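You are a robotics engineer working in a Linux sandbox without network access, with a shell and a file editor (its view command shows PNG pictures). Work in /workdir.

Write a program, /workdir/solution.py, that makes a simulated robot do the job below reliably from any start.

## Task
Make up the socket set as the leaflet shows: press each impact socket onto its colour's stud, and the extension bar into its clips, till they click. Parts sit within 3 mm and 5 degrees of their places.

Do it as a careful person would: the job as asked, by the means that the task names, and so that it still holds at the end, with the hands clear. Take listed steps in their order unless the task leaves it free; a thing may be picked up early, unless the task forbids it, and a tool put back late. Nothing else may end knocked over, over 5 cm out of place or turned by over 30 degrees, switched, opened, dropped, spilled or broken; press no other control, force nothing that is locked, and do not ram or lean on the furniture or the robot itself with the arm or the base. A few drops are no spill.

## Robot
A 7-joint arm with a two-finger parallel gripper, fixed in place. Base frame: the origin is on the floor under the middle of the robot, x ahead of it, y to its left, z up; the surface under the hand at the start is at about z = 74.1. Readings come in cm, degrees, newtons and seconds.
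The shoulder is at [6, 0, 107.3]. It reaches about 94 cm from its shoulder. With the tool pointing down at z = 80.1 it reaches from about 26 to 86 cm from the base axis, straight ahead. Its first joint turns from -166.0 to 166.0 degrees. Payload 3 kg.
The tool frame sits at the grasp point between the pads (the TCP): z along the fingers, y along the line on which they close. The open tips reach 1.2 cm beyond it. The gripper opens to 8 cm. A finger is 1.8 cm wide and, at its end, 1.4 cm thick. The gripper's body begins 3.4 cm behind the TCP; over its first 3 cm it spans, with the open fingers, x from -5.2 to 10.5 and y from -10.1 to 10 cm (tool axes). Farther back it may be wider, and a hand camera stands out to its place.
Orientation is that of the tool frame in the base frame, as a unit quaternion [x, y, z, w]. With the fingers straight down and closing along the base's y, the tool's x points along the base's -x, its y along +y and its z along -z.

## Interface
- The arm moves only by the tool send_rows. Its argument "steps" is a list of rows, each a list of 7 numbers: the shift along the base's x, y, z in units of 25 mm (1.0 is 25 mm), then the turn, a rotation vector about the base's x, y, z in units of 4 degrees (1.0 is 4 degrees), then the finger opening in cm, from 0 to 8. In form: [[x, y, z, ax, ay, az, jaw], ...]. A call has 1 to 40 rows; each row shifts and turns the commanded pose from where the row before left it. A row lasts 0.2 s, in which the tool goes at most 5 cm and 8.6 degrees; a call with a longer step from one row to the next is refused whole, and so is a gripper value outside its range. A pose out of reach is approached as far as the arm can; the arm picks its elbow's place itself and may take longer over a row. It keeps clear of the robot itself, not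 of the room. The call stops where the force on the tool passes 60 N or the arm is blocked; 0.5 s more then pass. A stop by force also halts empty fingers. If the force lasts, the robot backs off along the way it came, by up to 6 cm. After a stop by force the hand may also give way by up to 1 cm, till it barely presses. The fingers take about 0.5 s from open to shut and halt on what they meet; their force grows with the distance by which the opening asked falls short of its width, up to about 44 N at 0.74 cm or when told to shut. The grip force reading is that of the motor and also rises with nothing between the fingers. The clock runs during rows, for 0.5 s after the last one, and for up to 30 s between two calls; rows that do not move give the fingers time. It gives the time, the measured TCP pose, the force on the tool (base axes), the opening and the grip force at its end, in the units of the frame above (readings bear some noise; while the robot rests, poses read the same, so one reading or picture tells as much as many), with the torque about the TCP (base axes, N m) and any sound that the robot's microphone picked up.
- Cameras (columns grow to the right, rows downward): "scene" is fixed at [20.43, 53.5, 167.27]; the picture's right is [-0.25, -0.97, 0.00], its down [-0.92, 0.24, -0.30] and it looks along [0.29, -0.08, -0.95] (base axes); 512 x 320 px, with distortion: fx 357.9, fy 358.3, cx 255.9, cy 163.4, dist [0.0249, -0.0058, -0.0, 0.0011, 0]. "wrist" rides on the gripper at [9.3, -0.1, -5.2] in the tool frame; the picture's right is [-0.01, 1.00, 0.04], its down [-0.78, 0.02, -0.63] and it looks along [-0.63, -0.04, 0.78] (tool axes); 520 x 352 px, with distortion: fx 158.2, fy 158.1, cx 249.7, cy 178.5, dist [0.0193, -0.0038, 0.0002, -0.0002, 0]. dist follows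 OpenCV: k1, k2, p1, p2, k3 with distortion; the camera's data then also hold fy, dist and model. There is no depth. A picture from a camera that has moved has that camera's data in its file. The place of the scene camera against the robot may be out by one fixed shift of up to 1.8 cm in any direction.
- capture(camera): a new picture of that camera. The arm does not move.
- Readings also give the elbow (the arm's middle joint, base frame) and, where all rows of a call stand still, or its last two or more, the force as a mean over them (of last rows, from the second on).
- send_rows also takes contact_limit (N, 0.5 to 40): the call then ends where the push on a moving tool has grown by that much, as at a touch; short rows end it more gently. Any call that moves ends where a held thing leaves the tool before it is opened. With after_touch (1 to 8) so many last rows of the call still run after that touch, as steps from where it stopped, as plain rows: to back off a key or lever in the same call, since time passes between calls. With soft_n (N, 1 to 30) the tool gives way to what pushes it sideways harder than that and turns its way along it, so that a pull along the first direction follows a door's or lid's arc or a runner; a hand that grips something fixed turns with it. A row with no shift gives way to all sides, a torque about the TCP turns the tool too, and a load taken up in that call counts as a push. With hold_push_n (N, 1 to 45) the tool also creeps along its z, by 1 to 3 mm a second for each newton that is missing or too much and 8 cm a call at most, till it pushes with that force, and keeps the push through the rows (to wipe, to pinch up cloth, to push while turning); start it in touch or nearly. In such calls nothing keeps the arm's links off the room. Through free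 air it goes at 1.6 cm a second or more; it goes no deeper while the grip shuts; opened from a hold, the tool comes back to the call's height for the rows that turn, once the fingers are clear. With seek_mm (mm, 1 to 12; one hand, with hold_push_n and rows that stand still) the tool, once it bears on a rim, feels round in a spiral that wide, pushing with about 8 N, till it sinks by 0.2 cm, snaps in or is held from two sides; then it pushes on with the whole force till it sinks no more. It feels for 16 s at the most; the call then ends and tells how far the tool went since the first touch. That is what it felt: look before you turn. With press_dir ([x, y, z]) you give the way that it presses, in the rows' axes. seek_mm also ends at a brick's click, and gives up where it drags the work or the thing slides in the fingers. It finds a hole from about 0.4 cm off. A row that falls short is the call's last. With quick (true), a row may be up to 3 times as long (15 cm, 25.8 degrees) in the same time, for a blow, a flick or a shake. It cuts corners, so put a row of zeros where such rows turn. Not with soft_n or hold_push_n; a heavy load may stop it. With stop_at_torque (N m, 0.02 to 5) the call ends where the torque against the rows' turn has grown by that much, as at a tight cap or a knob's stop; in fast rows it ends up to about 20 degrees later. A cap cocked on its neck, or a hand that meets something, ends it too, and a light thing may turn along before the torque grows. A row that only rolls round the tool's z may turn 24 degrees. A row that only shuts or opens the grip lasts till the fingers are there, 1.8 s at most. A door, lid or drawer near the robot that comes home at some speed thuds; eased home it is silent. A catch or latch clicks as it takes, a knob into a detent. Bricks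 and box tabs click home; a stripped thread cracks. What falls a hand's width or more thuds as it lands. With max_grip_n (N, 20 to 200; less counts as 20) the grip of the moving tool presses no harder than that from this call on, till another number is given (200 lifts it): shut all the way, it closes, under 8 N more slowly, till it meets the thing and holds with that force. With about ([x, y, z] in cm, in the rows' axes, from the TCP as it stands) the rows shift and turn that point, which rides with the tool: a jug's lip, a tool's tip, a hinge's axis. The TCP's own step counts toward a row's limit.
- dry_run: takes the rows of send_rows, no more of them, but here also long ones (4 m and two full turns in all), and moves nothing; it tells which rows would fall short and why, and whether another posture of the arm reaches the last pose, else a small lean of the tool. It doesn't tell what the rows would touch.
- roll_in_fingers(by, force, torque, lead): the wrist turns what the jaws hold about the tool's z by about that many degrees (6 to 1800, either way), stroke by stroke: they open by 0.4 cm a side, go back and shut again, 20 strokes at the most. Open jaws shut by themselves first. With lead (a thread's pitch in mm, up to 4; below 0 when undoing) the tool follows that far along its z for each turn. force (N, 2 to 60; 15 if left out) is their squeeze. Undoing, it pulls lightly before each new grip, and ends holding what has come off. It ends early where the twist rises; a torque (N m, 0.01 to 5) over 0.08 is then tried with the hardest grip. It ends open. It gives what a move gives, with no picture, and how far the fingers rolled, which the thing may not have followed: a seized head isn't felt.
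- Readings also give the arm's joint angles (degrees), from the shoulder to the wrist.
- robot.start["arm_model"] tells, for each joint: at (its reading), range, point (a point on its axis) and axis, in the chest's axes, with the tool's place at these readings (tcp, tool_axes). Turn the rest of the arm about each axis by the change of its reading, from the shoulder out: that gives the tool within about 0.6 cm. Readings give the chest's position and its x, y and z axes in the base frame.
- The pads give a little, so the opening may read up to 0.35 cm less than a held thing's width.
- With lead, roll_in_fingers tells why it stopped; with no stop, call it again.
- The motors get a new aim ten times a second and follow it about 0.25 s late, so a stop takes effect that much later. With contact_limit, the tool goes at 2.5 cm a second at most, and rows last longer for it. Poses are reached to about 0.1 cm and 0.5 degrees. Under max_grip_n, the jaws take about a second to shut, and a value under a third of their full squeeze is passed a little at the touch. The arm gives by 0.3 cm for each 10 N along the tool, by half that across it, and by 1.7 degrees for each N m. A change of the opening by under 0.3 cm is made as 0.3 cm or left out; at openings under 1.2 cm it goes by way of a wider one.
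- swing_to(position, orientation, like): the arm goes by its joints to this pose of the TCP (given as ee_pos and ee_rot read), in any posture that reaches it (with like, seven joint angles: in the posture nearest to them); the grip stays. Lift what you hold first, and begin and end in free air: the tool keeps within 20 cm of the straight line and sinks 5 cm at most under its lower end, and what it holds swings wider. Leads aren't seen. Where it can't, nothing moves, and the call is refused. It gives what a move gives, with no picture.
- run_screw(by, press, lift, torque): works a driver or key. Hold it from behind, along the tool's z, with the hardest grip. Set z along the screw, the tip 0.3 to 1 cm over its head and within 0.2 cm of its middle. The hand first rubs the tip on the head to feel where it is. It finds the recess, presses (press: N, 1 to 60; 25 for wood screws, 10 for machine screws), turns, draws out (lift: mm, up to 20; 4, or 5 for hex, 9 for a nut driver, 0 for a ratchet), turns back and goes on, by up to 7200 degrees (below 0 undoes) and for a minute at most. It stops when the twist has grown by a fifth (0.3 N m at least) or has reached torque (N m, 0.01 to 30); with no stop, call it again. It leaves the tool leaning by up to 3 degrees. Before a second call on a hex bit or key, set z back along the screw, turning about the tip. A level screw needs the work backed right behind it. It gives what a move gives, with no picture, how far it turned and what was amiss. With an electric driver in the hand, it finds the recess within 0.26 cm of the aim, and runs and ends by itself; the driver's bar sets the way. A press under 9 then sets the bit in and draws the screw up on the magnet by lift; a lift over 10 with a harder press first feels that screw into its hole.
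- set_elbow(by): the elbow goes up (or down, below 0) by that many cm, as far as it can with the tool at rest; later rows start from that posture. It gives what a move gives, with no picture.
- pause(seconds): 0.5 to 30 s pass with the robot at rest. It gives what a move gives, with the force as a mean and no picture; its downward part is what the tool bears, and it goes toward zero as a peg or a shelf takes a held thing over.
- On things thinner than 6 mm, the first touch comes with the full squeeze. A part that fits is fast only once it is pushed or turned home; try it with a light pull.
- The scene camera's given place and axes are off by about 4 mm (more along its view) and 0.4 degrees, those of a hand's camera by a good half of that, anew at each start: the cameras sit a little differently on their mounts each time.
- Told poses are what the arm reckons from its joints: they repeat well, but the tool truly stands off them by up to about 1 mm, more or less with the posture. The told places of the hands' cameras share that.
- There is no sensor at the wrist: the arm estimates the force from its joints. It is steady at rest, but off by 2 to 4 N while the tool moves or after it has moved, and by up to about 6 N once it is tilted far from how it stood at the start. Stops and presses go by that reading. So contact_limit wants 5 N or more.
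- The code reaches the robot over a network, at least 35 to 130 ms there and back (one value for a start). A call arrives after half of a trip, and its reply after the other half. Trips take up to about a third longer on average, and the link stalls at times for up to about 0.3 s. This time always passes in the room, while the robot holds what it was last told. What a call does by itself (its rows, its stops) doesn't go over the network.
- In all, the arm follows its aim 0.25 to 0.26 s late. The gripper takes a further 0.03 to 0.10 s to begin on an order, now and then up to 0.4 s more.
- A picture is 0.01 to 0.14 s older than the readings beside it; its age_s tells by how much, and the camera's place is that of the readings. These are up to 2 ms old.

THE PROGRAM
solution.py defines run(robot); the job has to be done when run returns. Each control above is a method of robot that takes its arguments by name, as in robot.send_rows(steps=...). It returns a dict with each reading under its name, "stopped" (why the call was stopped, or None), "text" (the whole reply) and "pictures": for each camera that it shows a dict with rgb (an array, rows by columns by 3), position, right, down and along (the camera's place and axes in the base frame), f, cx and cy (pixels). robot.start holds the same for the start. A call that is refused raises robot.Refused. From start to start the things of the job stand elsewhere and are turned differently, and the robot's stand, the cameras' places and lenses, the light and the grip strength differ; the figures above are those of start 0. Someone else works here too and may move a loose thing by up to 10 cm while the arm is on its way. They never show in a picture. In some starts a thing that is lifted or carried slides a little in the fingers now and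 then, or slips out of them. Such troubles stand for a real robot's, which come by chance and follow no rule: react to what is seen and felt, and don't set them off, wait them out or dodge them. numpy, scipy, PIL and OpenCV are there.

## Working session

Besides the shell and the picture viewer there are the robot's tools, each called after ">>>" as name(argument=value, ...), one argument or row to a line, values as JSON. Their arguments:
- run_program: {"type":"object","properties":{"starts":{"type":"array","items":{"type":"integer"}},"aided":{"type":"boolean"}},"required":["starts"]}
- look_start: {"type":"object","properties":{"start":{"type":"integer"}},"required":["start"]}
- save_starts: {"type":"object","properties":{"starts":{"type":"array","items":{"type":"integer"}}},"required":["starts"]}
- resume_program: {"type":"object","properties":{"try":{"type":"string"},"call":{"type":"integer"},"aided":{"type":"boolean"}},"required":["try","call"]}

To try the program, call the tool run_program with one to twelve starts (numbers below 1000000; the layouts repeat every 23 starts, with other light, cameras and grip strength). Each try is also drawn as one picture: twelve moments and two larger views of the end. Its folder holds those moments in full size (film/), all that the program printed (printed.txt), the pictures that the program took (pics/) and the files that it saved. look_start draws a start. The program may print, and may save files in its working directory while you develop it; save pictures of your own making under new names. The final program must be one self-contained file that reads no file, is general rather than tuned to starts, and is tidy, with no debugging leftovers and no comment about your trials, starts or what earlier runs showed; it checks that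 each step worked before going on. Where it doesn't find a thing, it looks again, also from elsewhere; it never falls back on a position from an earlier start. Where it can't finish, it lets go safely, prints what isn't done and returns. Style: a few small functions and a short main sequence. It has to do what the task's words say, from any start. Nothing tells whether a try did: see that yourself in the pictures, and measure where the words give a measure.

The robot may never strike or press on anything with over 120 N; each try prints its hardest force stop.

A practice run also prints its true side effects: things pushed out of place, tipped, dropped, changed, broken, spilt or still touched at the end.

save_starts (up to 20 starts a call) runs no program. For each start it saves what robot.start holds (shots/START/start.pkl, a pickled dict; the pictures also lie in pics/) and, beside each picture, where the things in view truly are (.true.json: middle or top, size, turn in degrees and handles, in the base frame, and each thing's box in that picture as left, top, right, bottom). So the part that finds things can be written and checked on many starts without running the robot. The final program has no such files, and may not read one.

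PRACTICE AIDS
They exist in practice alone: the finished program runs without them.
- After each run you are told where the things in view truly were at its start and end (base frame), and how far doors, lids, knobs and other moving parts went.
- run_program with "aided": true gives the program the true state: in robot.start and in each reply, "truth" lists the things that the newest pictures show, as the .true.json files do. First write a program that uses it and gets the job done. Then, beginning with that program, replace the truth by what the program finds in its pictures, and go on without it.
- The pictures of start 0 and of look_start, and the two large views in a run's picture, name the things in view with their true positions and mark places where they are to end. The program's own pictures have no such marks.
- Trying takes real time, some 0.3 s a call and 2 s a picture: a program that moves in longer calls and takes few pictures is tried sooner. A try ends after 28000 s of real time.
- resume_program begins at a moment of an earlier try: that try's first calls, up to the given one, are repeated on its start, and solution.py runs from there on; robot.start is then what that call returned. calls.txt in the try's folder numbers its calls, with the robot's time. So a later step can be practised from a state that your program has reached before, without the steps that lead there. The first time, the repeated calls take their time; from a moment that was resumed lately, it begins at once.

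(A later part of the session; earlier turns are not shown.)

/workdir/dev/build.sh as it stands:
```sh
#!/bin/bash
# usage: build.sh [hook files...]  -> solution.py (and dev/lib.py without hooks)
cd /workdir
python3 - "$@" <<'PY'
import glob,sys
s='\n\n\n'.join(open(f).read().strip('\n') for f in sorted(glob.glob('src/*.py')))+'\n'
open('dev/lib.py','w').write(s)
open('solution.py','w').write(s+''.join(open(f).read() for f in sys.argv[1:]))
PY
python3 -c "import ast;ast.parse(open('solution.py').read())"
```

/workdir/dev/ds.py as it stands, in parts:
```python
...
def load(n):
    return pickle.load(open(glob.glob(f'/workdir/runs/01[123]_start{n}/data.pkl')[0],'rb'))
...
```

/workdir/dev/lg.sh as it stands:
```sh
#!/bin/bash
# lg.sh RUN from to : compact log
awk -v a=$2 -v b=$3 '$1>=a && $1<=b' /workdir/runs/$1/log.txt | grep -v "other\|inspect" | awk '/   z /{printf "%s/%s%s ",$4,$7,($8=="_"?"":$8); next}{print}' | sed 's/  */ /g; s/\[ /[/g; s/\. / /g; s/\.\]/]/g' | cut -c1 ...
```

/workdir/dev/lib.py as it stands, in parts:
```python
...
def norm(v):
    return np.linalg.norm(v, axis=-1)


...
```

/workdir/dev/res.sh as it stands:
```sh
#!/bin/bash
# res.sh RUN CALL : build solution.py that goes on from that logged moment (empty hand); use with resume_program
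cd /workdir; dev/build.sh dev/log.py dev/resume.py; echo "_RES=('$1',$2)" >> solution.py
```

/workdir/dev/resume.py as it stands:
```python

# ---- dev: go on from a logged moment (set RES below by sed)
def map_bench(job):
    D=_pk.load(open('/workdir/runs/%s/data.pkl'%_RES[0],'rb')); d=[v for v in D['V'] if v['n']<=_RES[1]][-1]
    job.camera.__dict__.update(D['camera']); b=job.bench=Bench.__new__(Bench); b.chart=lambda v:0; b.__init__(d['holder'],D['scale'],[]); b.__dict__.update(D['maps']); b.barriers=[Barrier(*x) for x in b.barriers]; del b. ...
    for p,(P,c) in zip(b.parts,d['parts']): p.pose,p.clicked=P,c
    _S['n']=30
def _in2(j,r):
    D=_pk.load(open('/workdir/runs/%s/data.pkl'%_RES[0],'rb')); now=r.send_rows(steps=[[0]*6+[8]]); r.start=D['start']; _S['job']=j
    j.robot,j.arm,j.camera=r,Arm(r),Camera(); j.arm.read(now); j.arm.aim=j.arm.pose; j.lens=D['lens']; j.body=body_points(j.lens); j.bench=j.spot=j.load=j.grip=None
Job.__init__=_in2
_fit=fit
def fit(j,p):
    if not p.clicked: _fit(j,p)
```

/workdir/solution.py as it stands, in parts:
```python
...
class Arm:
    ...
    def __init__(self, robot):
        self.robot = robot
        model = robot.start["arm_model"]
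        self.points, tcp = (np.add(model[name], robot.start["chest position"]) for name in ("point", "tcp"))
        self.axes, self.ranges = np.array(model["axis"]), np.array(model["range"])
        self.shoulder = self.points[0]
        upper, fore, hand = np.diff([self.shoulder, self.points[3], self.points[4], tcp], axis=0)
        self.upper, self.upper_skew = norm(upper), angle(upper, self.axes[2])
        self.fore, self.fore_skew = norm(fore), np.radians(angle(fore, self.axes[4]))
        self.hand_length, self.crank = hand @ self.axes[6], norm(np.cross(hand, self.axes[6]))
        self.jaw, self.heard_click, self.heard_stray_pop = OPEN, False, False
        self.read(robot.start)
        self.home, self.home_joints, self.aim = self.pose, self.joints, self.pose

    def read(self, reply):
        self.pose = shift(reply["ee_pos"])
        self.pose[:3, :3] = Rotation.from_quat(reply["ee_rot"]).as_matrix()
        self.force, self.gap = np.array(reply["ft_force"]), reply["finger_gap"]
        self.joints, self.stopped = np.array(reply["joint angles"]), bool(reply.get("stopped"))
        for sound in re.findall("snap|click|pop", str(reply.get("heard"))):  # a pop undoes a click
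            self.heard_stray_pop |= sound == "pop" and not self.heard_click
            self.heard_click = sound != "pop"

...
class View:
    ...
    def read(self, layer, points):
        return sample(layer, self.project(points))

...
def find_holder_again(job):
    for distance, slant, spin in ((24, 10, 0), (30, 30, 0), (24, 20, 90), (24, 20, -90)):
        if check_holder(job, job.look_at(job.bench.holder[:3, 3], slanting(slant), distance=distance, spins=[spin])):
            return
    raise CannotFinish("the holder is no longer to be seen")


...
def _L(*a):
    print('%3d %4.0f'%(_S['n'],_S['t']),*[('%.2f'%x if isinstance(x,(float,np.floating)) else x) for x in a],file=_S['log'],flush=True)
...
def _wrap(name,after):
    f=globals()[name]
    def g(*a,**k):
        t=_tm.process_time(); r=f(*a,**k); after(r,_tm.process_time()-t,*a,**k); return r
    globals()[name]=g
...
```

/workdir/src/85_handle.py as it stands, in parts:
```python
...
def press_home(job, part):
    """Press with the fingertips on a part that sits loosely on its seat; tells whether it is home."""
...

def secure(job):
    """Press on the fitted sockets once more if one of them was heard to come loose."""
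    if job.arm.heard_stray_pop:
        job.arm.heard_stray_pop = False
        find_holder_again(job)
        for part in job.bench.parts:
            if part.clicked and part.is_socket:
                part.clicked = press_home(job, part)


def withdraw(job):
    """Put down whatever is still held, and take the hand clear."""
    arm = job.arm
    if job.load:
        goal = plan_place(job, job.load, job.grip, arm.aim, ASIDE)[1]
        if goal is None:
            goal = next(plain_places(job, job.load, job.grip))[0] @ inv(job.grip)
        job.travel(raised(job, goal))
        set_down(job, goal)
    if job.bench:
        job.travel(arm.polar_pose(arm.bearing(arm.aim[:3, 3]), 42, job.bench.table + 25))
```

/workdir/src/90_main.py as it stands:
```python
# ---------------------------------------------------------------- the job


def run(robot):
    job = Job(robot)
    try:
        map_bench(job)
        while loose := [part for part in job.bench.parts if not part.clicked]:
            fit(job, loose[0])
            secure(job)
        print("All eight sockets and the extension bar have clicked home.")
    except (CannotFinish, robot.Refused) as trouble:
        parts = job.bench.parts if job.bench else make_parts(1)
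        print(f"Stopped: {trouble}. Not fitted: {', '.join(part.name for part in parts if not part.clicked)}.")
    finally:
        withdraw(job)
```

```bash
cd /workdir && python3 - <<'E'
import pickle
for r in ('035','036'):
    s=pickle.load(open(f'runs/{r}_start4/data.pkl','rb'))['start']; print(r,s['joint angles'],s['arm_model']['at'])
p='src/85_handle.py'; s=open(p).read()
a=s.index('def secure'); b=s.index('def withdraw')
s=s[:a]+'''def secure(job):
    """If a fitted socket was heard to come loose, press on them in turn till it clicks again."""
    arm = job.arm
    for part in job.bench.parts:
        if arm.heard_stray_pop and part.clicked and part.is_socket:
            press_home(job, part)
            arm.heard_stray_pop = not arm.heard_click
    arm.heard_stray_pop = False


'''+s[b:]
open(p,'w').write(s)
p='src/90_main.py'; s=open(p).read()
s=s.replace('''        while loose := [part for part in job.bench.parts if not part.clicked]:
            fit(job, loose[0])
''','''        for part in job.bench.parts:
            fit(job, part)
''')
open(p,'w').write(s)
E
grep -B6 -A1 "limit at 89" runs/038_start4/log.txt | cut -c1-200 | head -20
dev/res.sh 035_start4 935; cat >> solution.py <<'E'
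def fit(j,p):
    if not p.is_socket: find_holder_again(j); p.clicked=press_home(j,p); j.arm.heard_stray_pop=True
_wrap('plan_touch',lambda r,t,*a:_L('touch goal',r[1][2,3]))
E
```

```text
035 [0.8, -7.7, -1.7, 132.3, -0.3, 55.4, -0.8] [0.78, -7.73, -1.75, 132.32, -0.29, 55.4, -0.75]
036 [35.0, 32.7, 1.3, 108.4, -1.6, 38.9, -90.2] [0.78, -7.73, -1.75, 132.32, -0.29, 55.4, -0.75]
1526 2849    holder 0.66 [0.02 0.03] yaw -152.67 [ 0.13 -0.14] -153.00
1526 2849    holder 0.62 [-0.07  0.17] yaw -154.10 [0.04 0.  ] -153.00
1527 2850 !! posture
1527 2850 [ 12.  41.   3.  72.  -2.  96. -51.] [ -4.  44.   6.  75.   5.  88. -67.]
1528 2852 !! posture
1528 2852 [ 13.  12.   0. 116.  -2.  96. -51.] [ 17.  25.  -4. 131.  29.  65. -76.]
1530 2856 !! STOP passed its limit at 89 N (th
1530 2856 time_s: 2856.5 ee_pos: [57.24, 2.23, 75.39] ee_rot: [-0.308, 0.92, 0.2, -0.136] ft_force: [0.6, 0.4, 1.8] torque: [-0.16, 0.0, -0.06] finger_gap: 1.48 grasp_force: 0.1 joint angles: [-1.3, 3
```

>>> resume_program(
  try="036_start4",
  call=1039,
  aided=true,
)

```text
start 4: the program ran to its end; ended at 1841 s after 409 calls; force stops 0; side effects: none; picture: runs/039_start4/film.png
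truly, at the start (base frame, cm): socket holder middle [60.8, 29.5, 74.9], turned -152.0 degrees; fifteen-millimetre impact socket middle [51.5, 15.1, 74.3], turned -164.0 degrees; seventeen-millimetre impact socket middle [78.4, 23.8, 74.4], turned 15.0 degrees; nineteen-millimetre impact socket middle [72.7, -5.7, 74.5], turned -174.0 degrees; twenty-one-millimetre impact socket middle [47.1, 41.9, 74.6], turned 49.0 degrees; twenty-two-millimetre impact socket middle [50.2, 50.8, 75.8], turned -96.0 degrees; twenty-four-millimetre impact socket middle [91.2, 1.4, 75.1], turned 106.0 degrees; twenty-seven-millimetre impact socket middle [63.8, 47.3, 75.9], turned -28.0 degrees; thirty-millimetre impact socket middle [54.5, 5.0, 75.5], turned -48.0 degrees; long extension bar middle [61.8, 5.5, 75.0], turned 152.0 degrees; socket set parts board middle [69.7, 6.0, 74.3], turned -86.0 degrees
truly, at the end (base frame, cm): socket holder middle [60.9, 29.6, 74.9], turned -152.0 degrees; fifteen-millimetre impact socket middle [68.1, 33.7, 76.3], turned -62.0 degrees; seventeen-millimetre impact socket middle [63.2, 31.2, 76.3], turned -152.0 degrees; nineteen-millimetre impact socket middle [58.3, 28.6, 76.3], turned -153.0 degrees; twenty-one-millimetre impact socket middle [53.4, 26.1, 76.3], turned -152.0 degrees; twenty-two-millimetre impact socket middle [70.6, 28.9, 76.3], turned -64.0 degrees; twenty-four-millimetre impact socket middle [65.8, 26.3, 76.4], turned 118.0 degrees; twenty-seven-millimetre impact socket middle [60.9, 23.7, 76.4], turned 28.0 degrees; thirty-millimetre impact socket middle [56.0, 21.2, 76.4], turned -62.0 degrees; long extension bar middle [58.4, 34.4, 76.0], turned -152.0 degrees; socket set parts board middle [69.7, 5.9, 74.3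], turned -86.0 degrees
All eight sockets and the extension bar have clicked home.
35:refind holder 51:press_home ex True True 100:press_home 24 True False 153:press_home 22 True False 198:press_home 30 True False 244:press_home 27 True False 292:press_home 17 True False 345:press_home 15 True False 387:press_home 21 True False 434:press_home 19 True False
```

```bash
cd /workdir && dev/build.sh dev/log.py
```

```text
(no output)
```

>>> run_program(
  starts=[40,41,42,43,44,45,46,47,48,49,50,51],
  aided=true,
)

```text
start 40: the program ran to its end; ended at 916 s after 691 calls; force stops 0; side effects: none; picture: runs/040_start40/film.png
truly, at the start (base frame, cm): socket holder middle [45.1, 53.3, 75.7], turned -42.0 degrees; fifteen-millimetre impact socket middle [72.4, 31.1, 76.0], turned 5.0 degrees; seventeen-millimetre impact socket middle [27.7, 65.5, 76.0], turned 115.0 degrees; nineteen-millimetre impact socket middle [64.3, 39.2, 76.2], turned 92.0 degrees; twenty-one-millimetre impact socket middle [35.0, 70.5, 76.3], turned -128.0 degrees; twenty-two-millimetre impact socket middle [17.4, 57.4, 76.7], turned 14.0 degrees; twenty-four-millimetre impact socket middle [71.2, 27.1, 76.8], turned -125.0 degrees; twenty-seven-millimetre impact socket middle [16.6, 72.6, 76.8], turned 135.0 degrees; thirty-millimetre impact socket middle [50.6, 24.1, 76.8], turned -179.0 degrees; long extension bar middle [57.2, 24.7, 76.4], turned -50.0 degrees; socket set parts board middle [21.3, 66.9, 74.3], turned -43.0 degrees; pump crank middle [0.3, 81.5, 77.9], turned -43.0 degrees
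truly, at the end (base frame, cm): socket holder middle [45.0, 53.2, 75.7], turned -42.0 degrees; fifteen-millimetre impact socket middle [38.4, 58.7, 77.2], turned 48.0 degrees; seventeen-millimetre impact socket middle [42.6, 54.8, 77.2], turned -133.0 degrees; nineteen-millimetre impact socket middle [46.9, 51.0, 77.2], turned -132.0 degrees; twenty-one-millimetre impact socket middle [51.2, 47.1, 77.2], turned -133.0 degrees; twenty-two-millimetre impact socket middle [42.2, 63.0, 77.2], turned -41.0 degrees; twenty-four-millimetre impact socket middle [46.5, 59.1, 77.3], turned -132.0 degrees; twenty-seven-millimetre impact socket middle [50.8, 55.3, 77.3], turned 138.0 degrees; thirty-millimetre impact socket middle [55.0, 51.4, 77.3], turned 139.0 degrees; long extension bar middle [41.2, 48.9, 76.9], turned -42.0 degrees; socket set parts board middle [63.6, 30.1, 75.0], turned -50.0 degrees; socket set parts board middle [21.2, 66.9, 74.3], turned -43.0 degrees
All eight sockets and the extension bar have clicked home.
344:nopick 15

start 41: the program ran to its end; ended at 1022 s after 803 calls; force stops 1, the hardest at 60 N; side effects: none; picture: runs/040_start41/film.png
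truly, at the start (base frame, cm): socket holder middle [53.1, -0.9, 76.2], turned -141.0 degrees; fifteen-millimetre impact socket middle [43.4, 21.7, 76.5], turned 163.0 degrees; seventeen-millimetre impact socket middle [40.8, 29.6, 76.5], turned -165.0 degrees; nineteen-millimetre impact socket middle [40.6, -27.1, 75.8], turned -153.0 degrees; twenty-one-millimetre impact socket middle [42.0, 18.3, 76.8], turned 78.0 degrees; twenty-two-millimetre impact socket middle [53.0, 28.6, 77.1], turned -76.0 degrees; twenty-four-millimetre impact socket middle [71.5, -21.6, 77.2], turned 7.0 degrees; twenty-seven-millimetre impact socket middle [50.8, -19.6, 77.2], turned 32.0 degrees; thirty-millimetre impact socket middle [71.5, -2.3, 76.4], turned -134.0 degrees; long extension bar middle [57.3, 22.3, 76.8], turned 84.0 degrees; socket set parts board middle [49.6, 23.0, 75.6], turned 84.0 degrees; socket set parts board middle [62.9, -21.8, 74.9], turned 101.0 degrees
truly, at the end (base frame, cm): socket holder middle [52.4, -0.8, 76.2], turned -140.0 degrees; fifteen-millimetre impact socket middle [58.3, 4.7, 77.6], turned -48.0 degrees; seventeen-millimetre impact socket middle [54.2, 1.2, 77.6], turned -51.0 degrees; nineteen-millimetre impact socket middle [50.1, -2.2, 77.6], turned -51.0 degrees; twenty-one-millimetre impact socket middle [46.0, -5.7, 77.6], turned -49.0 degrees; twenty-two-millimetre impact socket middle [61.8, 0.6, 77.6], turned -141.0 degrees; twenty-four-millimetre impact socket middle [57.7, -2.9, 77.7], turned 41.0 degrees; twenty-seven-millimetre impact socket middle [53.6, -6.4, 77.7], turned 40.0 degrees; thirty-millimetre impact socket middle [49.4, -9.8, 77.7], turned -139.0 degrees; long extension bar middle [48.7, 3.2, 77.4],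 turned -140.0 degrees; socket set parts board middle [49.7, 23.0, 75.6], turned 84.0 degrees; socket set parts board middle [62.9, -21.8, 74.9], turned 101.0 degrees; leaflet middle [88.7, 1.9, 88.3], turned -86.0 degrees
All eight sockets and the extension bar have clicked home.
84:STOP passed its limit at 60 N (th 158:nopick 30

start 42: the program ran to its end; ended at 1418 s after 1146 calls; force stops 0; side effects: none; picture: runs/040_start42/film.png
truly, at the start (base frame, cm): socket holder middle [57.8, 41.2, 74.9], turned -51.0 degrees; fifteen-millimetre impact socket middle [77.6, 15.4, 75.3], turned -27.0 degrees; seventeen-millimetre impact socket middle [48.6, 60.3, 75.3], turned 45.0 degrees; nineteen-millimetre impact socket middle [82.1, 19.0, 75.5], turned -108.0 degrees; twenty-one-millimetre impact socket middle [29.4, 56.2, 75.6], turned 107.0 degrees; twenty-two-millimetre impact socket middle [38.7, 41.0, 75.1], turned -26.0 degrees; twenty-four-millimetre impact socket middle [64.0, 13.7, 76.1], turned -152.0 degrees; twenty-seven-millimetre impact socket middle [40.1, 29.5, 75.2], turned -23.0 degrees; thirty-millimetre impact socket middle [87.9, 13.9, 75.2], turned -102.0 degrees; long extension bar middle [68.2, 16.2, 75.7], turned -49.0 degrees; socket set parts board middle [74.8, 21.9, 74.3], turned -49.0 degrees
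truly, at the end (base frame, cm): socket holder middle [57.5, 40.9, 74.9], turned -50.0 degrees; fifteen-millimetre impact socket middle [51.4, 47.6, 76.5], turned 41.0 degrees; seventeen-millimetre impact socket middle [55.3, 42.9, 76.5], turned -139.0 degrees; nineteen-millimetre impact socket middle [59.1, 38.3, 76.5], turned -49.0 degrees; twenty-one-millimetre impact socket middle [63.0, 33.6, 76.5], turned -50.0 degrees; twenty-two-millimetre impact socket middle [56.1, 51.5, 76.5], turned -51.0 degrees; twenty-four-millimetre impact socket middle [60.0, 46.8, 76.6], turned -140.0 degrees; twenty-seven-millimetre impact socket middle [63.8, 42.1, 76.6], turned -49.0 degrees; thirty-millimetre impact socket middle [67.7, 37.5, 76.6], turned 41.0 degrees; long extension bar middle [52.9, 37.0, 76.2], turned -50.0 degrees; socket set parts board middle [36.8, 59.6, 73.5], turned -55.0 degrees; socket set parts board middle [74.6, 21.8, 74.3], turned -49.0 degrees
All eight sockets and the extension bar have clicked home.
122:nopick 22 131:miss 22 156:survey 173:slip 173:heard thud 559:slip 647:slip 701:slip 701:heard thud 1022:slip 1142:press_home ex True True

start 43: the program ran to its end; ended at 1559 s after 1180 calls; force stops 0; side effects: none; picture: runs/040_start43/film.png
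truly, at the start (base frame, cm): socket holder middle [70.9, 13.1, 75.9], turned -5.0 degrees; fifteen-millimetre impact socket middle [77.3, -21.0, 75.3], turned -152.0 degrees; seventeen-millimetre impact socket middle [80.2, 26.7, 75.3], turned -23.0 degrees; nineteen-millimetre impact socket middle [76.7, -12.2, 76.3], turned -138.0 degrees; twenty-one-millimetre impact socket middle [57.5, 45.6, 76.5], turned 129.0 degrees; twenty-two-millimetre impact socket middle [73.4, 28.7, 76.0], turned -129.0 degrees; twenty-four-millimetre impact socket middle [66.4, 43.6, 77.0], turned -127.0 degrees; twenty-seven-millimetre impact socket middle [80.6, -0.2, 77.0], turned 170.0 degrees; thirty-millimetre impact socket middle [94.4, -9.2, 76.1], turned 32.0 degrees; long extension bar middle [63.1, -9.2, 76.5], turned -80.0 degrees; socket set parts board middle [71.4, -7.8, 75.2], turned -80.0 degrees
truly, at the end (base frame, cm): socket holder middle [71.0, 13.1, 75.9], turned -5.0 degrees; fifteen-millimetre impact socket middle [62.2, 13.4, 77.4], turned -95.0 degrees; seventeen-millimetre impact socket middle [68.0, 12.9, 77.4], turned 175.0 degrees; nineteen-millimetre impact socket middle [73.9, 12.4, 77.4], turned -95.0 degrees; twenty-one-millimetre impact socket middle [79.7, 12.0, 77.4], turned -94.0 degrees; twenty-two-millimetre impact socket middle [62.7, 19.2, 77.4], turned -93.0 degrees; twenty-four-millimetre impact socket middle [68.5, 18.7, 77.5], turned -5.0 degrees; twenty-seven-millimetre impact socket middle [74.3, 18.3, 77.5], turned 175.0 degrees; thirty-millimetre impact socket middle [80.1, 17.8, 77.5], turned -4.0 degrees; long extension bar middle [70.5, 7.3, 77.1], turned -5.0 degrees; socket set parts board middle [71.4, -7.8, 75.2],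 turned -80.0 degrees
All eight sockets and the extension bar have clicked home.
62:slip 273:slip 273:heard thud 423:slip 423:heard thud 438:miss 17 452:posture 463:survey 487:slip 487:heard thud 548:slip 548:heard thud 622:nopick 15 671:slip 673:nopick 15 727:slip

start 44: the program ran to its end; ended at 1653 s after 1224 calls; force stops 0; side effects: none; picture: runs/040_start44/film.png
truly, at the start (base frame, cm): socket holder middle [66.5, -12.7, 75.6], turned -107.0 degrees; fifteen-millimetre impact socket middle [72.1, -28.9, 75.9], turned 81.0 degrees; seventeen-millimetre impact socket middle [48.8, -3.8, 75.0], turned -127.0 degrees; nineteen-millimetre impact socket middle [47.0, -32.2, 75.2], turned 131.0 degrees; twenty-one-millimetre impact socket middle [71.8, 12.4, 76.2], turned 101.0 degrees; twenty-two-millimetre impact socket middle [74.5, 23.7, 75.7], turned -109.0 degrees; twenty-four-millimetre impact socket middle [51.6, -46.6, 75.7], turned 5.0 degrees; twenty-seven-millimetre impact socket middle [69.2, 19.2, 76.6], turned 134.0 degrees; thirty-millimetre impact socket middle [70.0, -50.4, 75.7], turned 156.0 degrees; long extension bar middle [57.0, -34.6, 76.2], turned -96.0 degrees
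truly, at the end (base frame, cm): socket holder middle [66.5, -12.7, 75.6], turned -107.0 degrees; fifteen-millimetre impact socket middle [68.6, -4.6, 77.0], turned 163.0 degrees; seventeen-millimetre impact socket middle [67.0, -9.9, 77.0], turned -18.0 degrees; nineteen-millimetre impact socket middle [65.3, -15.3, 77.0], turned 75.0 degrees; twenty-one-millimetre impact socket middle [63.7, -20.6, 77.0], turned -107.0 degrees; twenty-two-millimetre impact socket middle [73.9, -6.2, 77.1], turned -107.0 degrees; twenty-four-millimetre impact socket middle [72.3, -11.6, 77.1], turned 71.0 degrees; twenty-seven-millimetre impact socket middle [70.7, -16.9, 77.1], turned 72.0 degrees; thirty-millimetre impact socket middle [69.0, -22.3, 77.1], turned 163.0 degrees; long extension bar middle [61.2, -11.1, 76.7], turned -107.0 degrees; socket set parts board middle [70.4, 12.2, 74.3], turned -111.0 degrees; socket set parts board middle [65.0, -35.5, 74.9], turned -96.0 degrees
All eight sockets and the extension bar have clicked home.
340:slip 428:slip 428:heard thud 458:slip 526:slip 526:heard thud 570:noentry 77.87 588:noentry 77.87 605:noentry 77.86 924:slip 924:heard thud 1044:slip

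start 45: the program ran to its end; ended at 1179 s after 899 calls; force stops 1, the hardest at 60 N; side effects: none; picture: runs/040_start45/film.png
truly, at the start (base frame, cm): socket holder middle [45.1, 51.5, 75.1], turned -39.0 degrees; fifteen-millimetre impact socket middle [34.4, 44.0, 74.6], turned -48.0 degrees; seventeen-millimetre impact socket middle [18.1, 65.6, 75.5], turned -34.0 degrees; nineteen-millimetre impact socket middle [40.3, 39.1, 74.7], turned 25.0 degrees; twenty-one-millimetre impact socket middle [19.3, 77.9, 74.9], turned 111.0 degrees; twenty-two-millimetre impact socket middle [33.7, 82.5, 75.6], turned -44.0 degrees; twenty-four-millimetre impact socket middle [75.3, 29.1, 75.3], turned -77.0 degrees; twenty-seven-millimetre impact socket middle [29.5, 62.2, 76.2], turned 27.0 degrees; thirty-millimetre impact socket middle [82.6, 44.7, 75.3], turned 163.0 degrees; long extension bar middle [59.4, 30.9, 75.8], turned -46.0 degrees; socket set parts board middle [65.2, 36.5, 74.5], turned -46.0 degrees
truly, at the end (base frame, cm): socket holder middle [45.1, 51.5, 75.1], turned -39.0 degrees; fifteen-millimetre impact socket middle [38.3, 56.4, 76.6], turned -131.0 degrees; seventeen-millimetre impact socket middle [42.7, 52.9, 76.6], turned -128.0 degrees; nineteen-millimetre impact socket middle [47.1, 49.4, 76.6], turned -128.0 degrees; twenty-one-millimetre impact socket middle [51.4, 45.9, 76.6], turned 141.0 degrees; twenty-two-millimetre impact socket middle [41.8, 60.8, 76.6], turned 142.0 degrees; twenty-four-millimetre impact socket middle [46.2, 57.3, 76.7], turned -38.0 degrees; twenty-seven-millimetre impact socket middle [50.6, 53.8, 76.7], turned 52.0 degrees; thirty-millimetre impact socket middle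 [54.9, 50.3, 76.8], turned 52.0 degrees; long extension bar middle [41.6, 47.1, 76.3], turned -39.0 degrees; socket set parts board middle [28.4, 66.6, 73.8], turned -42.0 degrees; socket set parts board middle [65.2, 36.5, 74.5], turned -46.0 degrees
All eight sockets and the extension bar have clicked home.
742:STOP passed its limit at 60 N (th

start 46: the program ran to its end; ended at 1321 s after 977 calls; force stops 0; side effects: none; picture: runs/040_start46/film.png
truly, at the start (base frame, cm): socket holder middle [48.8, 53.4, 75.8], turned -42.0 degrees; fifteen-millimetre impact socket middle [58.8, 63.2, 75.3], turned 29.0 degrees; seventeen-millimetre impact socket middle [43.9, 41.1, 75.3], turned 141.0 degrees; nineteen-millimetre impact socket middle [46.0, 35.3, 75.4], turned 178.0 degrees; twenty-one-millimetre impact socket middle [36.6, 70.9, 76.4], turned -170.0 degrees; twenty-two-millimetre impact socket middle [25.8, 56.4, 76.8], turned 48.0 degrees; twenty-four-millimetre impact socket middle [63.2, 28.7, 76.9], turned 54.0 degrees; twenty-seven-millimetre impact socket middle [36.5, 40.1, 76.0], turned -20.0 degrees; thirty-millimetre impact socket middle [72.2, 34.8, 76.9], turned 0.0 degrees; long extension bar middle [55.2, 23.9, 76.5], turned -41.0 degrees; socket set parts board middle [60.4, 29.9, 75.2], turned -41.0 degrees
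truly, at the end (base frame, cm): socket holder middle [48.2, 52.4, 75.8], turned -41.0 degrees; fifteen-millimetre impact socket middle [41.7, 57.7, 77.3], turned -132.0 degrees; seventeen-millimetre impact socket middle [45.8, 54.0, 77.3], turned -42.0 degrees; nineteen-millimetre impact socket middle [50.0, 50.3, 77.3], turned 138.0 degrees; twenty-one-millimetre impact socket middle [54.1, 46.7, 77.3], turned -41.0 degrees; twenty-two-millimetre impact socket middle [45.3, 61.8, 77.3], turned 47.0 degrees; twenty-four-millimetre impact socket middle [49.5, 58.1, 77.4], turned 47.0 degrees; twenty-seven-millimetre impact socket middle [53.6, 54.5, 77.4], turned -42.0 degrees; thirty-millimetre impact socket middle [57.8, 50.8, 77.4], turned 49.0 degrees; long extension bar middle [44.5, 48.3, 77.0], turned -41.0 degrees; socket set parts board middle [60.4, 29.9, 75.2], turned -41.0 degrees; socket set parts board middle [28.9, 64.9, 74.5], turned -35.0 degrees
All eight sockets and the extension bar have clicked home.
605:slip 605:heard thud 753:nopick 19 777:slip 839:slip

start 47: the program ran to its end; ended at 1143 s after 826 calls; force stops 0; side effects: none; picture: runs/040_start47/film.png
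truly, at the start (base frame, cm): socket holder middle [54.8, 8.1, 75.6], turned 1.0 degrees; fifteen-millimetre impact socket middle [51.0, -6.8, 75.1], turned 103.0 degrees; seventeen-millimetre impact socket middle [53.3, 21.2, 75.1], turned 5.0 degrees; nineteen-millimetre impact socket middle [63.0, -28.0, 75.3], turned 136.0 degrees; twenty-one-millimetre impact socket middle [77.3, 14.1, 75.4], turned 95.0 degrees; twenty-two-millimetre impact socket middle [80.9, 42.8, 75.7], turned 175.0 degrees; twenty-four-millimetre impact socket middle [70.6, 7.6, 75.8], turned -85.0 degrees; twenty-seven-millimetre impact socket middle [56.1, 32.0, 76.7], turned -1.0 degrees; thirty-millimetre impact socket middle [75.4, -26.1, 75.8], turned 160.0 degrees; long extension bar middle [58.1, -17.7, 75.7], turned -163.0 degrees; socket set parts board middle [65.7, -15.2, 75.0], turned -79.0 degrees
truly, at the end (base frame, cm): socket holder middle [54.8, 8.1, 75.6], turned 1.0 degrees; fifteen-millimetre impact socket middle [46.7, 7.6, 77.1], turned 1.0 degrees; seventeen-millimetre impact socket middle [52.1, 7.7, 77.1], turned -87.0 degrees; nineteen-millimetre impact socket middle [57.5, 7.7, 77.0], turned -88.0 degrees; twenty-one-millimetre impact socket middle [62.8, 7.8, 77.0], turned -88.0 degrees; twenty-two-millimetre impact socket middle [46.7, 13.0, 77.0], turned 2.0 degrees; twenty-four-millimetre impact socket middle [52.0, 13.0, 77.1], turned -89.0 degrees; twenty-seven-millimetre impact socket middle [57.4, 13.1, 77.1], turned 1.0 degrees; thirty-millimetre impact socket middle [62.7, 13.2, 77.1], turned -179.0 degrees; long extension bar middle [54.8, 2.7, 76.7], turned 1.0 degrees; socket set parts board middle [65.7, -15.2, 75.0], turned -79.0 degrees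; socket set parts board middle [65.1, 31.0, 74.4], turned -108.0 degrees
All eight sockets and the extension bar have clicked home.
331:slip 332:noentry 78.11 392:slip 525:slip 628:slip 630:nopick 19

start 48: the program ran to its end; ended at 854 s after 658 calls; force stops 0; side effects: none; picture: runs/040_start48/film.png
truly, at the start (base frame, cm): socket holder middle [64.8, 0.0, 76.5], turned -107.0 degrees; fifteen-millimetre impact socket middle [77.7, -11.0, 75.9], turned 111.0 degrees; seventeen-millimetre impact socket middle [80.0, 26.5, 76.0], turned -35.0 degrees; nineteen-millimetre impact socket middle [54.1, 25.0, 77.0], turned 0.0 degrees; twenty-one-millimetre impact socket middle [61.4, 34.0, 77.1], turned 165.0 degrees; twenty-two-millimetre impact socket middle [73.9, -26.1, 77.5], turned 137.0 degrees; twenty-four-millimetre impact socket middle [46.9, -4.4, 76.7], turned -72.0 degrees; twenty-seven-millimetre impact socket middle [57.6, -20.6, 77.6], turned 116.0 degrees; thirty-millimetre impact socket middle [47.5, -18.0, 76.7], turned 88.0 degrees; long extension bar middle [66.7, 30.2, 77.2], turned 111.0 degrees; socket set parts board middle [59.0, 27.4, 75.9], turned 111.0 degrees; shaft cap middle [61.4, 47.5, 76.3], turned -106.0 degrees; pump crank middle [55.2, 55.4, 78.7], turned -106.0 degrees; priming stopper middle [62.0, 53.1, 76.8], turned -106.0 degrees; wing nut middle [69.4, 44.9, 76.6], turned -111.0 degrees; wing nut middle [67.9, 50.5, 76.6], turned -136.0 degrees
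truly, at the end (base frame, cm): socket holder middle [64.4, -0.1, 76.5], turned -106.0 degrees; fifteen-millimetre impact socket middle [13.4, 11.7, 5.8], turned 33.0 degrees; seventeen-millimetre impact socket middle [64.8, 2.8, 78.0], turned -107.0 degrees; nineteen-millimetre impact socket middle [54.1, 25.0, 77.0], turned 0.0 degrees; twenty-one-millimetre impact socket middle [61.4, 34.0, 77.1], turned 165.0 degrees; twenty-two-millimetre impact socket middle [71.9, 6.7, 78.0], turned 165.0 degrees; twenty-four-millimetre impact socket middle [70.3, 1.2, 78.1], turned -105.0 degrees; twenty-seven-millimetre impact socket middle [68.7, -4.3, 78.1], turned 162.0 degrees; thirty-millimetre impact socket middle [67.1, -9.8, 78.1], turned 164.0 degrees; long extension bar middle [66.7, 30.2, 77.2], turned 111.0 degrees; socket set parts board middle [64.0, -27.7, 75.2], turned 82.0 degrees
Stopped: the 15 mm socket was not found. Not fitted: 15 mm socket, 21 mm socket, 19 mm socket, extension bar.
311:slip 333:slip 439:slip 442:heard thud 459:miss 15 473:posture 484:survey 493:miss 15 501:miss 15 513:miss 15 521:miss 15 587:miss 15

start 49: the program ran to its end; ended at 970 s after 697 calls; force stops 0; side effects: none; picture: runs/040_start49/film.png
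truly, at the start (base frame, cm): socket holder middle [65.2, -3.0, 76.6], turned -102.0 degrees; fifteen-millimetre impact socket middle [78.6, -8.4, 76.1], turned -80.0 degrees; seventeen-millimetre impact socket middle [57.1, 16.1, 77.0], turned 42.0 degrees; nineteen-millimetre impact socket middle [70.2, -28.8, 77.1], turned 114.0 degrees; twenty-one-millimetre impact socket middle [72.8, 20.8, 77.2], turned -150.0 degrees; twenty-two-millimetre impact socket middle [51.6, 8.1, 76.7], turned -85.0 degrees; twenty-four-millimetre impact socket middle [47.5, 0.4, 76.8], turned -40.0 degrees; twenty-seven-millimetre impact socket middle [79.1, 30.2, 76.8], turned -57.0 degrees; thirty-millimetre impact socket middle [78.6, -33.7, 76.8], turned -87.0 degrees; long extension bar middle [50.4, -28.1, 77.3], turned -91.0 degrees; socket set parts board middle [58.1, -28.2, 76.0], turned -91.0 degrees
truly, at the end (base frame, cm): socket holder middle [65.2, -3.0, 76.6], turned -102.0 degrees; fifteen-millimetre impact socket middle [66.4, 5.0, 78.1], turned -100.0 degrees; seventeen-millimetre impact socket middle [65.4, -0.3, 78.1], turned 168.0 degrees; nineteen-millimetre impact socket middle [64.3, -5.6, 78.1], turned 169.0 degrees; twenty-one-millimetre impact socket middle [63.2, -10.9, 78.1], turned -102.0 degrees; twenty-two-millimetre impact socket middle [71.7, 3.9, 78.1], turned -101.0 degrees; twenty-four-millimetre impact socket middle [70.6, -1.4, 78.1], turned -12.0 degrees; twenty-seven-millimetre impact socket middle [69.6, -6.7, 78.2], turned -102.0 degrees; thirty-millimetre impact socket middle [68.5, -11.9, 78.2], turned -101.0 degrees; long extension bar middle [59.9, -1.9, 77.7], turned -102.0 degrees; socket set parts board middle [66.8, 20.2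, 75.4], turned -110.0 degrees; socket set parts board middle [58.0, -28.2, 76.0], turned -91.0 degrees
All eight sockets and the extension bar have clicked home.
55:nopick 24 500:posture

start 50: the program ran to its end; ended at 1116 s after 824 calls; force stops 0; side effects: none; picture: runs/040_start50/film.png
truly, at the start (base frame, cm): socket holder middle [60.8, 29.5, 74.9], turned -152.0 degrees; fifteen-millimetre impact socket middle [51.5, 15.1, 74.3], turned -164.0 degrees; seventeen-millimetre impact socket middle [78.4, 23.8, 74.4], turned 15.0 degrees; nineteen-millimetre impact socket middle [72.7, -5.7, 74.5], turned -174.0 degrees; twenty-one-millimetre impact socket middle [47.1, 41.9, 74.6], turned 49.0 degrees; twenty-two-millimetre impact socket middle [50.2, 50.8, 75.8], turned -96.0 degrees; twenty-four-millimetre impact socket middle [91.2, 1.4, 75.1], turned 106.0 degrees; twenty-seven-millimetre impact socket middle [63.8, 47.3, 75.9], turned -28.0 degrees; thirty-millimetre impact socket middle [54.6, 5.0, 75.5], turned -48.0 degrees; long extension bar middle [61.8, 5.5, 75.0], turned 152.0 degrees; socket set parts board middle [61.6, 53.6, 73.6], turned -57.0 degrees
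truly, at the end (base frame, cm): socket holder middle [60.8, 29.5, 74.9], turned -152.0 degrees; fifteen-millimetre impact socket middle [67.9, 33.7, 76.3], turned -61.0 degrees; seventeen-millimetre impact socket middle [63.1, 31.1, 76.3], turned -153.0 degrees; nineteen-millimetre impact socket middle [59.9, 17.2, 75.0], turned -159.0 degrees; twenty-one-millimetre impact socket middle [53.3, 26.0, 76.3], turned -150.0 degrees; twenty-two-millimetre impact socket middle [70.5, 28.8, 76.3], turned -63.0 degrees; twenty-four-millimetre impact socket middle [65.6, 26.2, 76.5], turned -153.0 degrees; twenty-seven-millimetre impact socket middle [60.7, 23.7, 76.4], turned 27.0 degrees; thirty-millimetre impact socket middle [55.9, 21.1, 76.4], turned -62.0 degrees; long extension bar middle [61.8, 5.5, 75.0], turned 152.0 degrees
Stopped: the 19 mm socket was not found. Not fitted: 19 mm socket, extension bar.
184:slip 629:slip 629:heard thud 652:miss 19 676:survey 684:miss 19 702:miss 19 724:miss 19 750:miss 19

start 51: the program ran to its end; ended at 469 s after 365 calls; force stops 0; side effects: none; picture: runs/040_start51/film.png
truly, at the start (base frame, cm): socket holder middle [54.0, 16.5, 75.6], turned -4.0 degrees; fifteen-millimetre impact socket middle [47.4, -3.2, 75.0], turned 20.0 degrees; seventeen-millimetre impact socket middle [81.3, 25.8, 75.0], turned 8.0 degrees; nineteen-millimetre impact socket middle [77.0, 0.4, 76.1], turned -174.0 degrees; twenty-one-millimetre impact socket middle [65.7, 44.9, 76.2], turned -65.0 degrees; twenty-two-millimetre impact socket middle [66.7, 52.0, 75.7], turned -93.0 degrees; twenty-four-millimetre impact socket middle [93.8, -11.2, 75.8], turned -1.0 degrees; twenty-seven-millimetre impact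 socket middle [79.6, 50.5, 76.3], turned -67.0 degrees; thirty-millimetre impact socket middle [61.8, -24.6, 75.8], turned -131.0 degrees; long extension bar middle [59.9, -4.4, 76.3], turned -100.0 degrees; socket set parts board middle [68.7, -6.0, 74.9], turned -100.0 degrees
truly, at the end (base frame, cm): socket holder middle [54.0, 16.5, 75.6], turned -4.0 degrees; fifteen-millimetre impact socket middle [47.4, -3.2, 75.0], turned 20.0 degrees; seventeen-millimetre impact socket middle [81.3, 25.8, 75.0], turned 8.0 degrees; nineteen-millimetre impact socket middle [77.0, 0.4, 76.1], turned -174.0 degrees; twenty-one-millimetre impact socket middle [65.7, 44.9, 76.3], turned -65.0 degrees; twenty-two-millimetre impact socket middle [45.2, 23.1, 77.2], turned -4.0 degrees; twenty-four-millimetre impact socket middle [51.4, 22.6, 77.4], turned 85.0 degrees; twenty-seven-millimetre impact socket middle [86.5, 55.9, 75.8], turned -15.0 degrees; thirty-millimetre impact socket middle [63.8, 21.6, 77.3], turned -94.0 degrees; long extension bar middle [59.9, -4.4, 76.3], turned -100.0 degrees
Stopped: the 27 mm socket was not found. Not fitted: 27 mm socket, 17 mm socket, 15 mm socket, 21 mm socket, 19 mm socket, extension bar.
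219:miss 27 244:survey 253:miss 27 261:miss 27
```

```bash
cd /workdir; cat dev/slips.py; cd dev; python3 slips.py '040*' | cut -c1-170; cd ..; dev/lg.sh 040_start48 415 446 200 | grep -v other | cut -c1-200;  dev/lg.sh 040_start50 615 660 200 | grep -v other | cut -c1-160
```

```text
import sys,re,glob,pickle,numpy as np
for d in sorted(sum([glob.glob('/workdir/runs/'+a) for a in sys.argv[1:]],[])):
    L=open(d+'/log.txt').read().split('\n'); D=pickle.load(open(d+'/data.pkl','rb')); C={int(l.split()[0]):l.split()[-1] for l in open(d+'/calls.txt') if l.split() and l.split()[0].isdigit()}
    V=[v for v in D['V'] if v['holder'] is not None]; table=V[-1]['holder'][2,3]-1.45*D['scale']; out=[]
    for i,l in enumerate(L):
        if ' grasp ' in l: name=l.split()[3]
        if 'picked' in l: n0,t0=int(l.split()[0]),int(l.split()[1])
        if '!!' in l and ('slip' in l or 'held thing' in l):
            n=int(l.split()[0]); p=np.array(eval(re.search(r'ee_pos: (\[.*?\])',L[i+1])[1]))
            nx=[int(m.split()[0]) for m in L[i:] if ' grasp ' in m or 'cpu' in m][0]; v=[v for v in V if v['n']<=nx][-1]
            if v['all']: t=[t for k,t in v['all'].items() if k[:2]==name][0]; c=t['centre']
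            else: c=[P[:3,3] if P is not None else np.zeros(3) for P,k in v['parts'] if not k][0]
            out.append('%s %s+%d h%.0f d%.0f'%(name,C[n][:2],n-n0,p[2]-table,np.linalg.norm((c-p)[:2])))
    print(d[-7:].strip('_start'),' | '.join(out))
40 
41 
42 22 se+1 h11 d0 | 15 se+1 h11 d4 | 15 se+1 h11 d4 | 15 se+4 h14 d15 | ex se+1 h9 d2
43 24 se+4 h11 d13 | 30 se+4 h16 d4 | 17 se+4 h12 d19 | 17 se+4 h14 d5 | 17 se+2 h11 d3 | 15 se+32 h4 d1 | 15 se+4 h13 d10 | 15 se+1 h11 d0 | 15 se+1 h10 d0
44 17 se+2 h11 d7 | 17 se+2 h11 d3 | 17 se+12 h11 d3 | 17 se+4 h14 d1 | 21 se+54 h13 d2 | 19 se+12 h9 d4
45 
46 21 se+4 h13 d12 | 19 se+4 h11 d7 | 19 se+12 h7 d3
47 17 se+8 h8 d0 | 15 se+2 h10 d3 | 21 se+1 h10 d0 | 19 se+42 h4 d1
48 17 se+13 h4 d1 | 17 se+1 h10 d1 | 15 se+2 h10 d43
49 
50 30 se+2 h11 d11 | 19 se+4 h11 d3
51 
79.44/20 79.41/22 78.97/14snap 420 534 pressed [2.68 58.86 79.12 -0.04 -0.37 98.64]
420 534 FITTED 17 mm socket 20.22
424 538 look [-8 69 86 -0 -20 89] [-8 34 0 111 -2 15 -87] gap 7.99
424 538 id 15 1 0.34 [77.7 -11 76.1] ax[0.94 0.34 -0 ] err[0.02 -0 0.16] tilt 90
429 546 look [-10 69 86 0 -20 -89] [-9 34 -1 110 3 16 86] gap 7.99
429 546 id 15 2 0.27 [77.7 -11 76.1] ax[0.93 0.36 -0.01] err[-0 0.02 0.16] tilt 90
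429 546 grasp 15 3.95 jaw 4.00 [-8.9 72.1 76.7 4.6 -8.1 29.8] grip [-0.38 -0 0.73] [-0.98 -0 0.17] spot [37.2 41.6 74.75] 3.54
83.16/-0 434 559 look [-9 72 81 5 -8 30] [-11 46 2 91 6 35 -36] gap 4.00
434 559 pre 0.88 [-0.08 -0.05 0.04] [77.7 -11 76.1] ax[0.93 0.36 -0.01] err[-0 0.02 0.16] tilt 90
437 568 picked gap 2.41 of 2.40
439 575 !! slip
439 575 time_s: 575.4 ee_pos: [48.37, 36.94, 84.69] ee_rot: [-0.619, 0.78, 0.051, 0.07] ft_force: [1.2, -2.3, 1.0] torque: [0.17, 0.0, 0.15] finger_gap: 0.0 grasp_force: 19.7 joint angles: [19.6, 22.5
440 575 look [41 56 85 5 -8 36] [20 22 20 130 -4 20 -35] gap 0.00
442 578 !! heard thud
445 580 look [42 54 87 -0 -20 44] [41 15 1 142 -5 3 -40] gap 7.96
445 580 id 15 1 0.02 [62 34.3 76.3] ax[0.31 -0.91 0.28] err[48.6 22.63 70.54] tilt 90
615 846 look [-6 66 83 -0 0 46] [-7 38 1 101 -1 42 -45] gap 7.99
615 846 id 19 2 0.25 [72.7 -5.7 74.5] ax[-0.1 1 0 ] err[-0.01 0.03 0.01] tilt 90
615 846 grasp 19 1.47 jaw 4.22 [-3.9 66.7 75.1 -39.4 -6.7 99.6] grip [0.46 0 1.17] [-0.77 -0 -0.64] spot [34.8 45.6 73.14] 1.20
81.62/1 622 856 look [-4 67 80 -39 -7 100] [5 45 -1 96 -53 52 -53] gap 4.22
622 856 pre 0.91 [0.06 -0.07 -0.01] [72.7 -5.7 74.5] ax[-0.1 1 0 ] err[-0.01 0.03 0.01] tilt 90
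625 865 picked gap 2.62 of 2.62
629 870 !! slip
629 870 time_s: 870.5 ee_pos: [61.67, 19.95, 84.29] ee_rot: [0.882, -0.436, -0.008, 0.18] ft_force: [1.6, 0.7, -1.6] torque: [-0.14, 0.21, -0.04] finger_gap: 0.
629 870 !! heard thud
630 870 look [20 59 84 -14 16 108] [5 36 21 103 -27 64 -87] gap 0.00
83.50/1 636 877 look [18 56 84 0 -20 91] [17 23 1 136 2 1 -93] gap 7.99
636 877 id 19 1 0.00 [61.8 19.2 75.1] ax[0 0 1] err[1.87 2.03 0.14] tilt 180
641 884 look [18 56 85 0 -20 -43] [18 20 0 138 3 2 41] gap 7.99
641 884 id 19 2 0.10 [59.9 17.2 74.9] ax[-0.01 -0.01 -1 ] err[-0.04 0 -0.07] tilt 180
646 892 look [18 58 84 0 -0 179] [18 26 0 121 0 33 -180] gap 7.99
646 892 id 19 2 0.06 [59.9 17.2 74.9] ax[0 0 -1] err[-0.03 0 -0.08] tilt 180
646 892 id 19 1 0.05 [58.8 20.6 78.9] ax[0.15 -0 0.99] err[-1.15 3.39 3.95] tilt 180
652 904 look [23 56 88 -0 -0 -91] [24 19 -2 125 1 36 91] gap 7.99
652 904 id 19 2 0.05 [59.9 17.2 75 ] ax[0.02 -0.01 -1 ] err[0.01 -0.03 -0.05] tilt 180
652 904 id 19 1 0.04 [59.5 18.2 75.3] ax[0.16 0.01 0.99] err[-0.44 0.97 0.29] tilt 180
652 904 !! miss 19
656 910 look [-8 52 104 -0 10 -0] [0 3 -8 118 0 69 0] gap 7.99
660 914 look [16 56 104 0 10 0] [12 9 4 109 -1 71 0] gap 7.99
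```

```bash
cd /workdir/dev && cat > moves.py <<'E'
import sys,glob,pickle,numpy as np
N=0
for d in sorted(sum([glob.glob('/workdir/runs/'+a) for a in sys.argv[1:]],[])):
    try: D=pickle.load(open(d+'/data.pkl','rb')); L=open(d+'/log.txt').read().split('\n')
    except Exception: continue
    touched={}; name=None; N+=1
    for l in L:
        if ' grasp ' in l: name=l.split()[3]
        if 'picked' in l or ('!! STOP' in l and name) or '!! slip' in l: touched.setdefault(name,int(l.split()[0]))
    V=D['V']; far=sorted([(round(np.hypot(t['centre'][0]-6,t['centre'][1])),k[:2]) for k,t in V[5]['all'].items() if k[0] in '123e'])[::-1]
    s=''
    for a,b in zip(V,V[1:]):
        for k,t in a['all'].items():
            if 'board' in k or 'nut' in k or 'leaf' in k: continue
            p,q=np.array(t['centre']),np.array(b['all'][k]['centre'])
            if np.linalg.norm(p-q)>1.5 and b['n']<touched.get(k[:2],1e9)-1: s+=' | %s n%d by %.1f r %.0f->%.0f'%(k[:8],b['n'],np.linalg.norm(p-q),np.hypot(p[0]-6,p[1]),np.hypot(q[0]-6,q[1]))
    if s: print(d[14:].replace('_start',':'),[x for x in far if x[0]>81],s)
print(N)
E
python3 moves.py '016*' '018*' '025*' '027*' '028*' '031*' '033*' '034*' '035*' '040*'; cd ..; dev/lg.sh 040_start44 545 640 170 | grep -v other | cut -c1-170 | grep -E "grasp|hand|!!|pressed|set down|wiggle" | head -40
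```

```text
016:18 []  | 30 mm so n102 by 9.4 r 66->68
018:0 [(82, '15')]  | socket h n19 by 3.0 r 68->69
018:8 []  | pump cra n161 by 6.4 r 64->61
028:7 [(85, '24')]  | socket h n34 by 5.1 r 56->53
028:9 [(85, '24')]  | 24 mm so n59 by 9.6 r 85->94
031:10 [(87, '24')]  | 22 mm so n124 by 8.8 r 40->34
031:6 []  | 22 mm so n96 by 4.7 r 79->74
033:15 []  | 15 mm so n365 by 5.2 r 74->79
033:17 []  | socket h n25 by 5.6 r 66->70
034:22 [(89, '30'), (87, '22')]  | 24 mm so n56 by 5.8 r 75->74
034:3 []  | 27 mm so n295 by 4.3 r 79->82 | 27 mm so n302 by 3.5 r 82->84
040:40 []  | 15 mm so n344 by 9.0 r 73->65
040:41 []  | 30 mm so n158 by 6.0 r 66->67
040:42 [(83, '30')]  | 22 mm so n122 by 9.5 r 52->45
040:43 [(89, '30')]  | 15 mm so n622 by 7.4 r 74->69
040:46 [(82, '15')]  | 19 mm so n753 by 5.2 r 53->51
040:49 []  | 24 mm so n55 by 6.7 r 42->46
040:51 [(89, '27'), (89, '24')]  | 27 mm so n214 by 8.8 r 89->98
51
551 771 hand 0.91 [0.18 0.01 -0.22] ang 3.76 roll 3.21 [66.7 -9.8 82.8] ax[-0.02 0.06 1 ] err[-0.06 0.2 0.2 ] tilt 1
557 778 hand 0.84 [0.04 -0.05 0 ] ang 1.11 roll -3.76 [66.8 -10.1 82.6] ax[-0.01 0.02 1 ] err[-0.34 -0.09 0.28] tilt 3
79.20/2 79.12/2 79.09/4 79.04/7 79.03/10 79.03/13 79.03/17 567 791 wiggle
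78.94/16 78.94/21 570 794 !! noentry 77.87
575 798 hand 0.87 [-0.02 0.05 -0 ] ang 0.91 roll 1.07 [66.9 -9.9 82.6] ax[0.01 -0.01 1 ] err[-0.24 -0.09 0.22] tilt 4
79.30/1 79.10/1 79.06/3 79.06/6 79.05/9 79.04/13 79.02/14 585 810 wiggle
78.87/16 78.85/18 588 813 !! noentry 77.87
593 817 hand 0.84 [0.06 -0.03 -0.02] ang 1.15 roll 1.52 [66.8 -9.9 82.6] ax[0.01 0.01 1 ] err[-0.24 -0.04 0.19] tilt 3
79.26/0 79.16/1 79.11/2 79.10/5 79.09/10 79.09/11 79.09/16 603 829 wiggle
79.00/18 605 831 !! noentry 77.86
611 841 hand 0.88 [-0.28 0 0.3 ] ang 3.76 roll -2.05 [42.9 34.7 82.2] ax[0.04 0.05 1 ] err[0.01 -0.04 -0.15] tilt 3
77.04/0 76.91/1 76.75/0 76.73/6 619 852 set down [43.08 50.32 76.77 0.21 -1.39 16.85]
627 861 grasp 17 0.11 jaw 4.01 [43 50.4 76.7 0.6 0.8 -73.7] grip [-0 0 1.13] [-0 -0 -1] spot [42.8 34.4 73.75] 0.47
```

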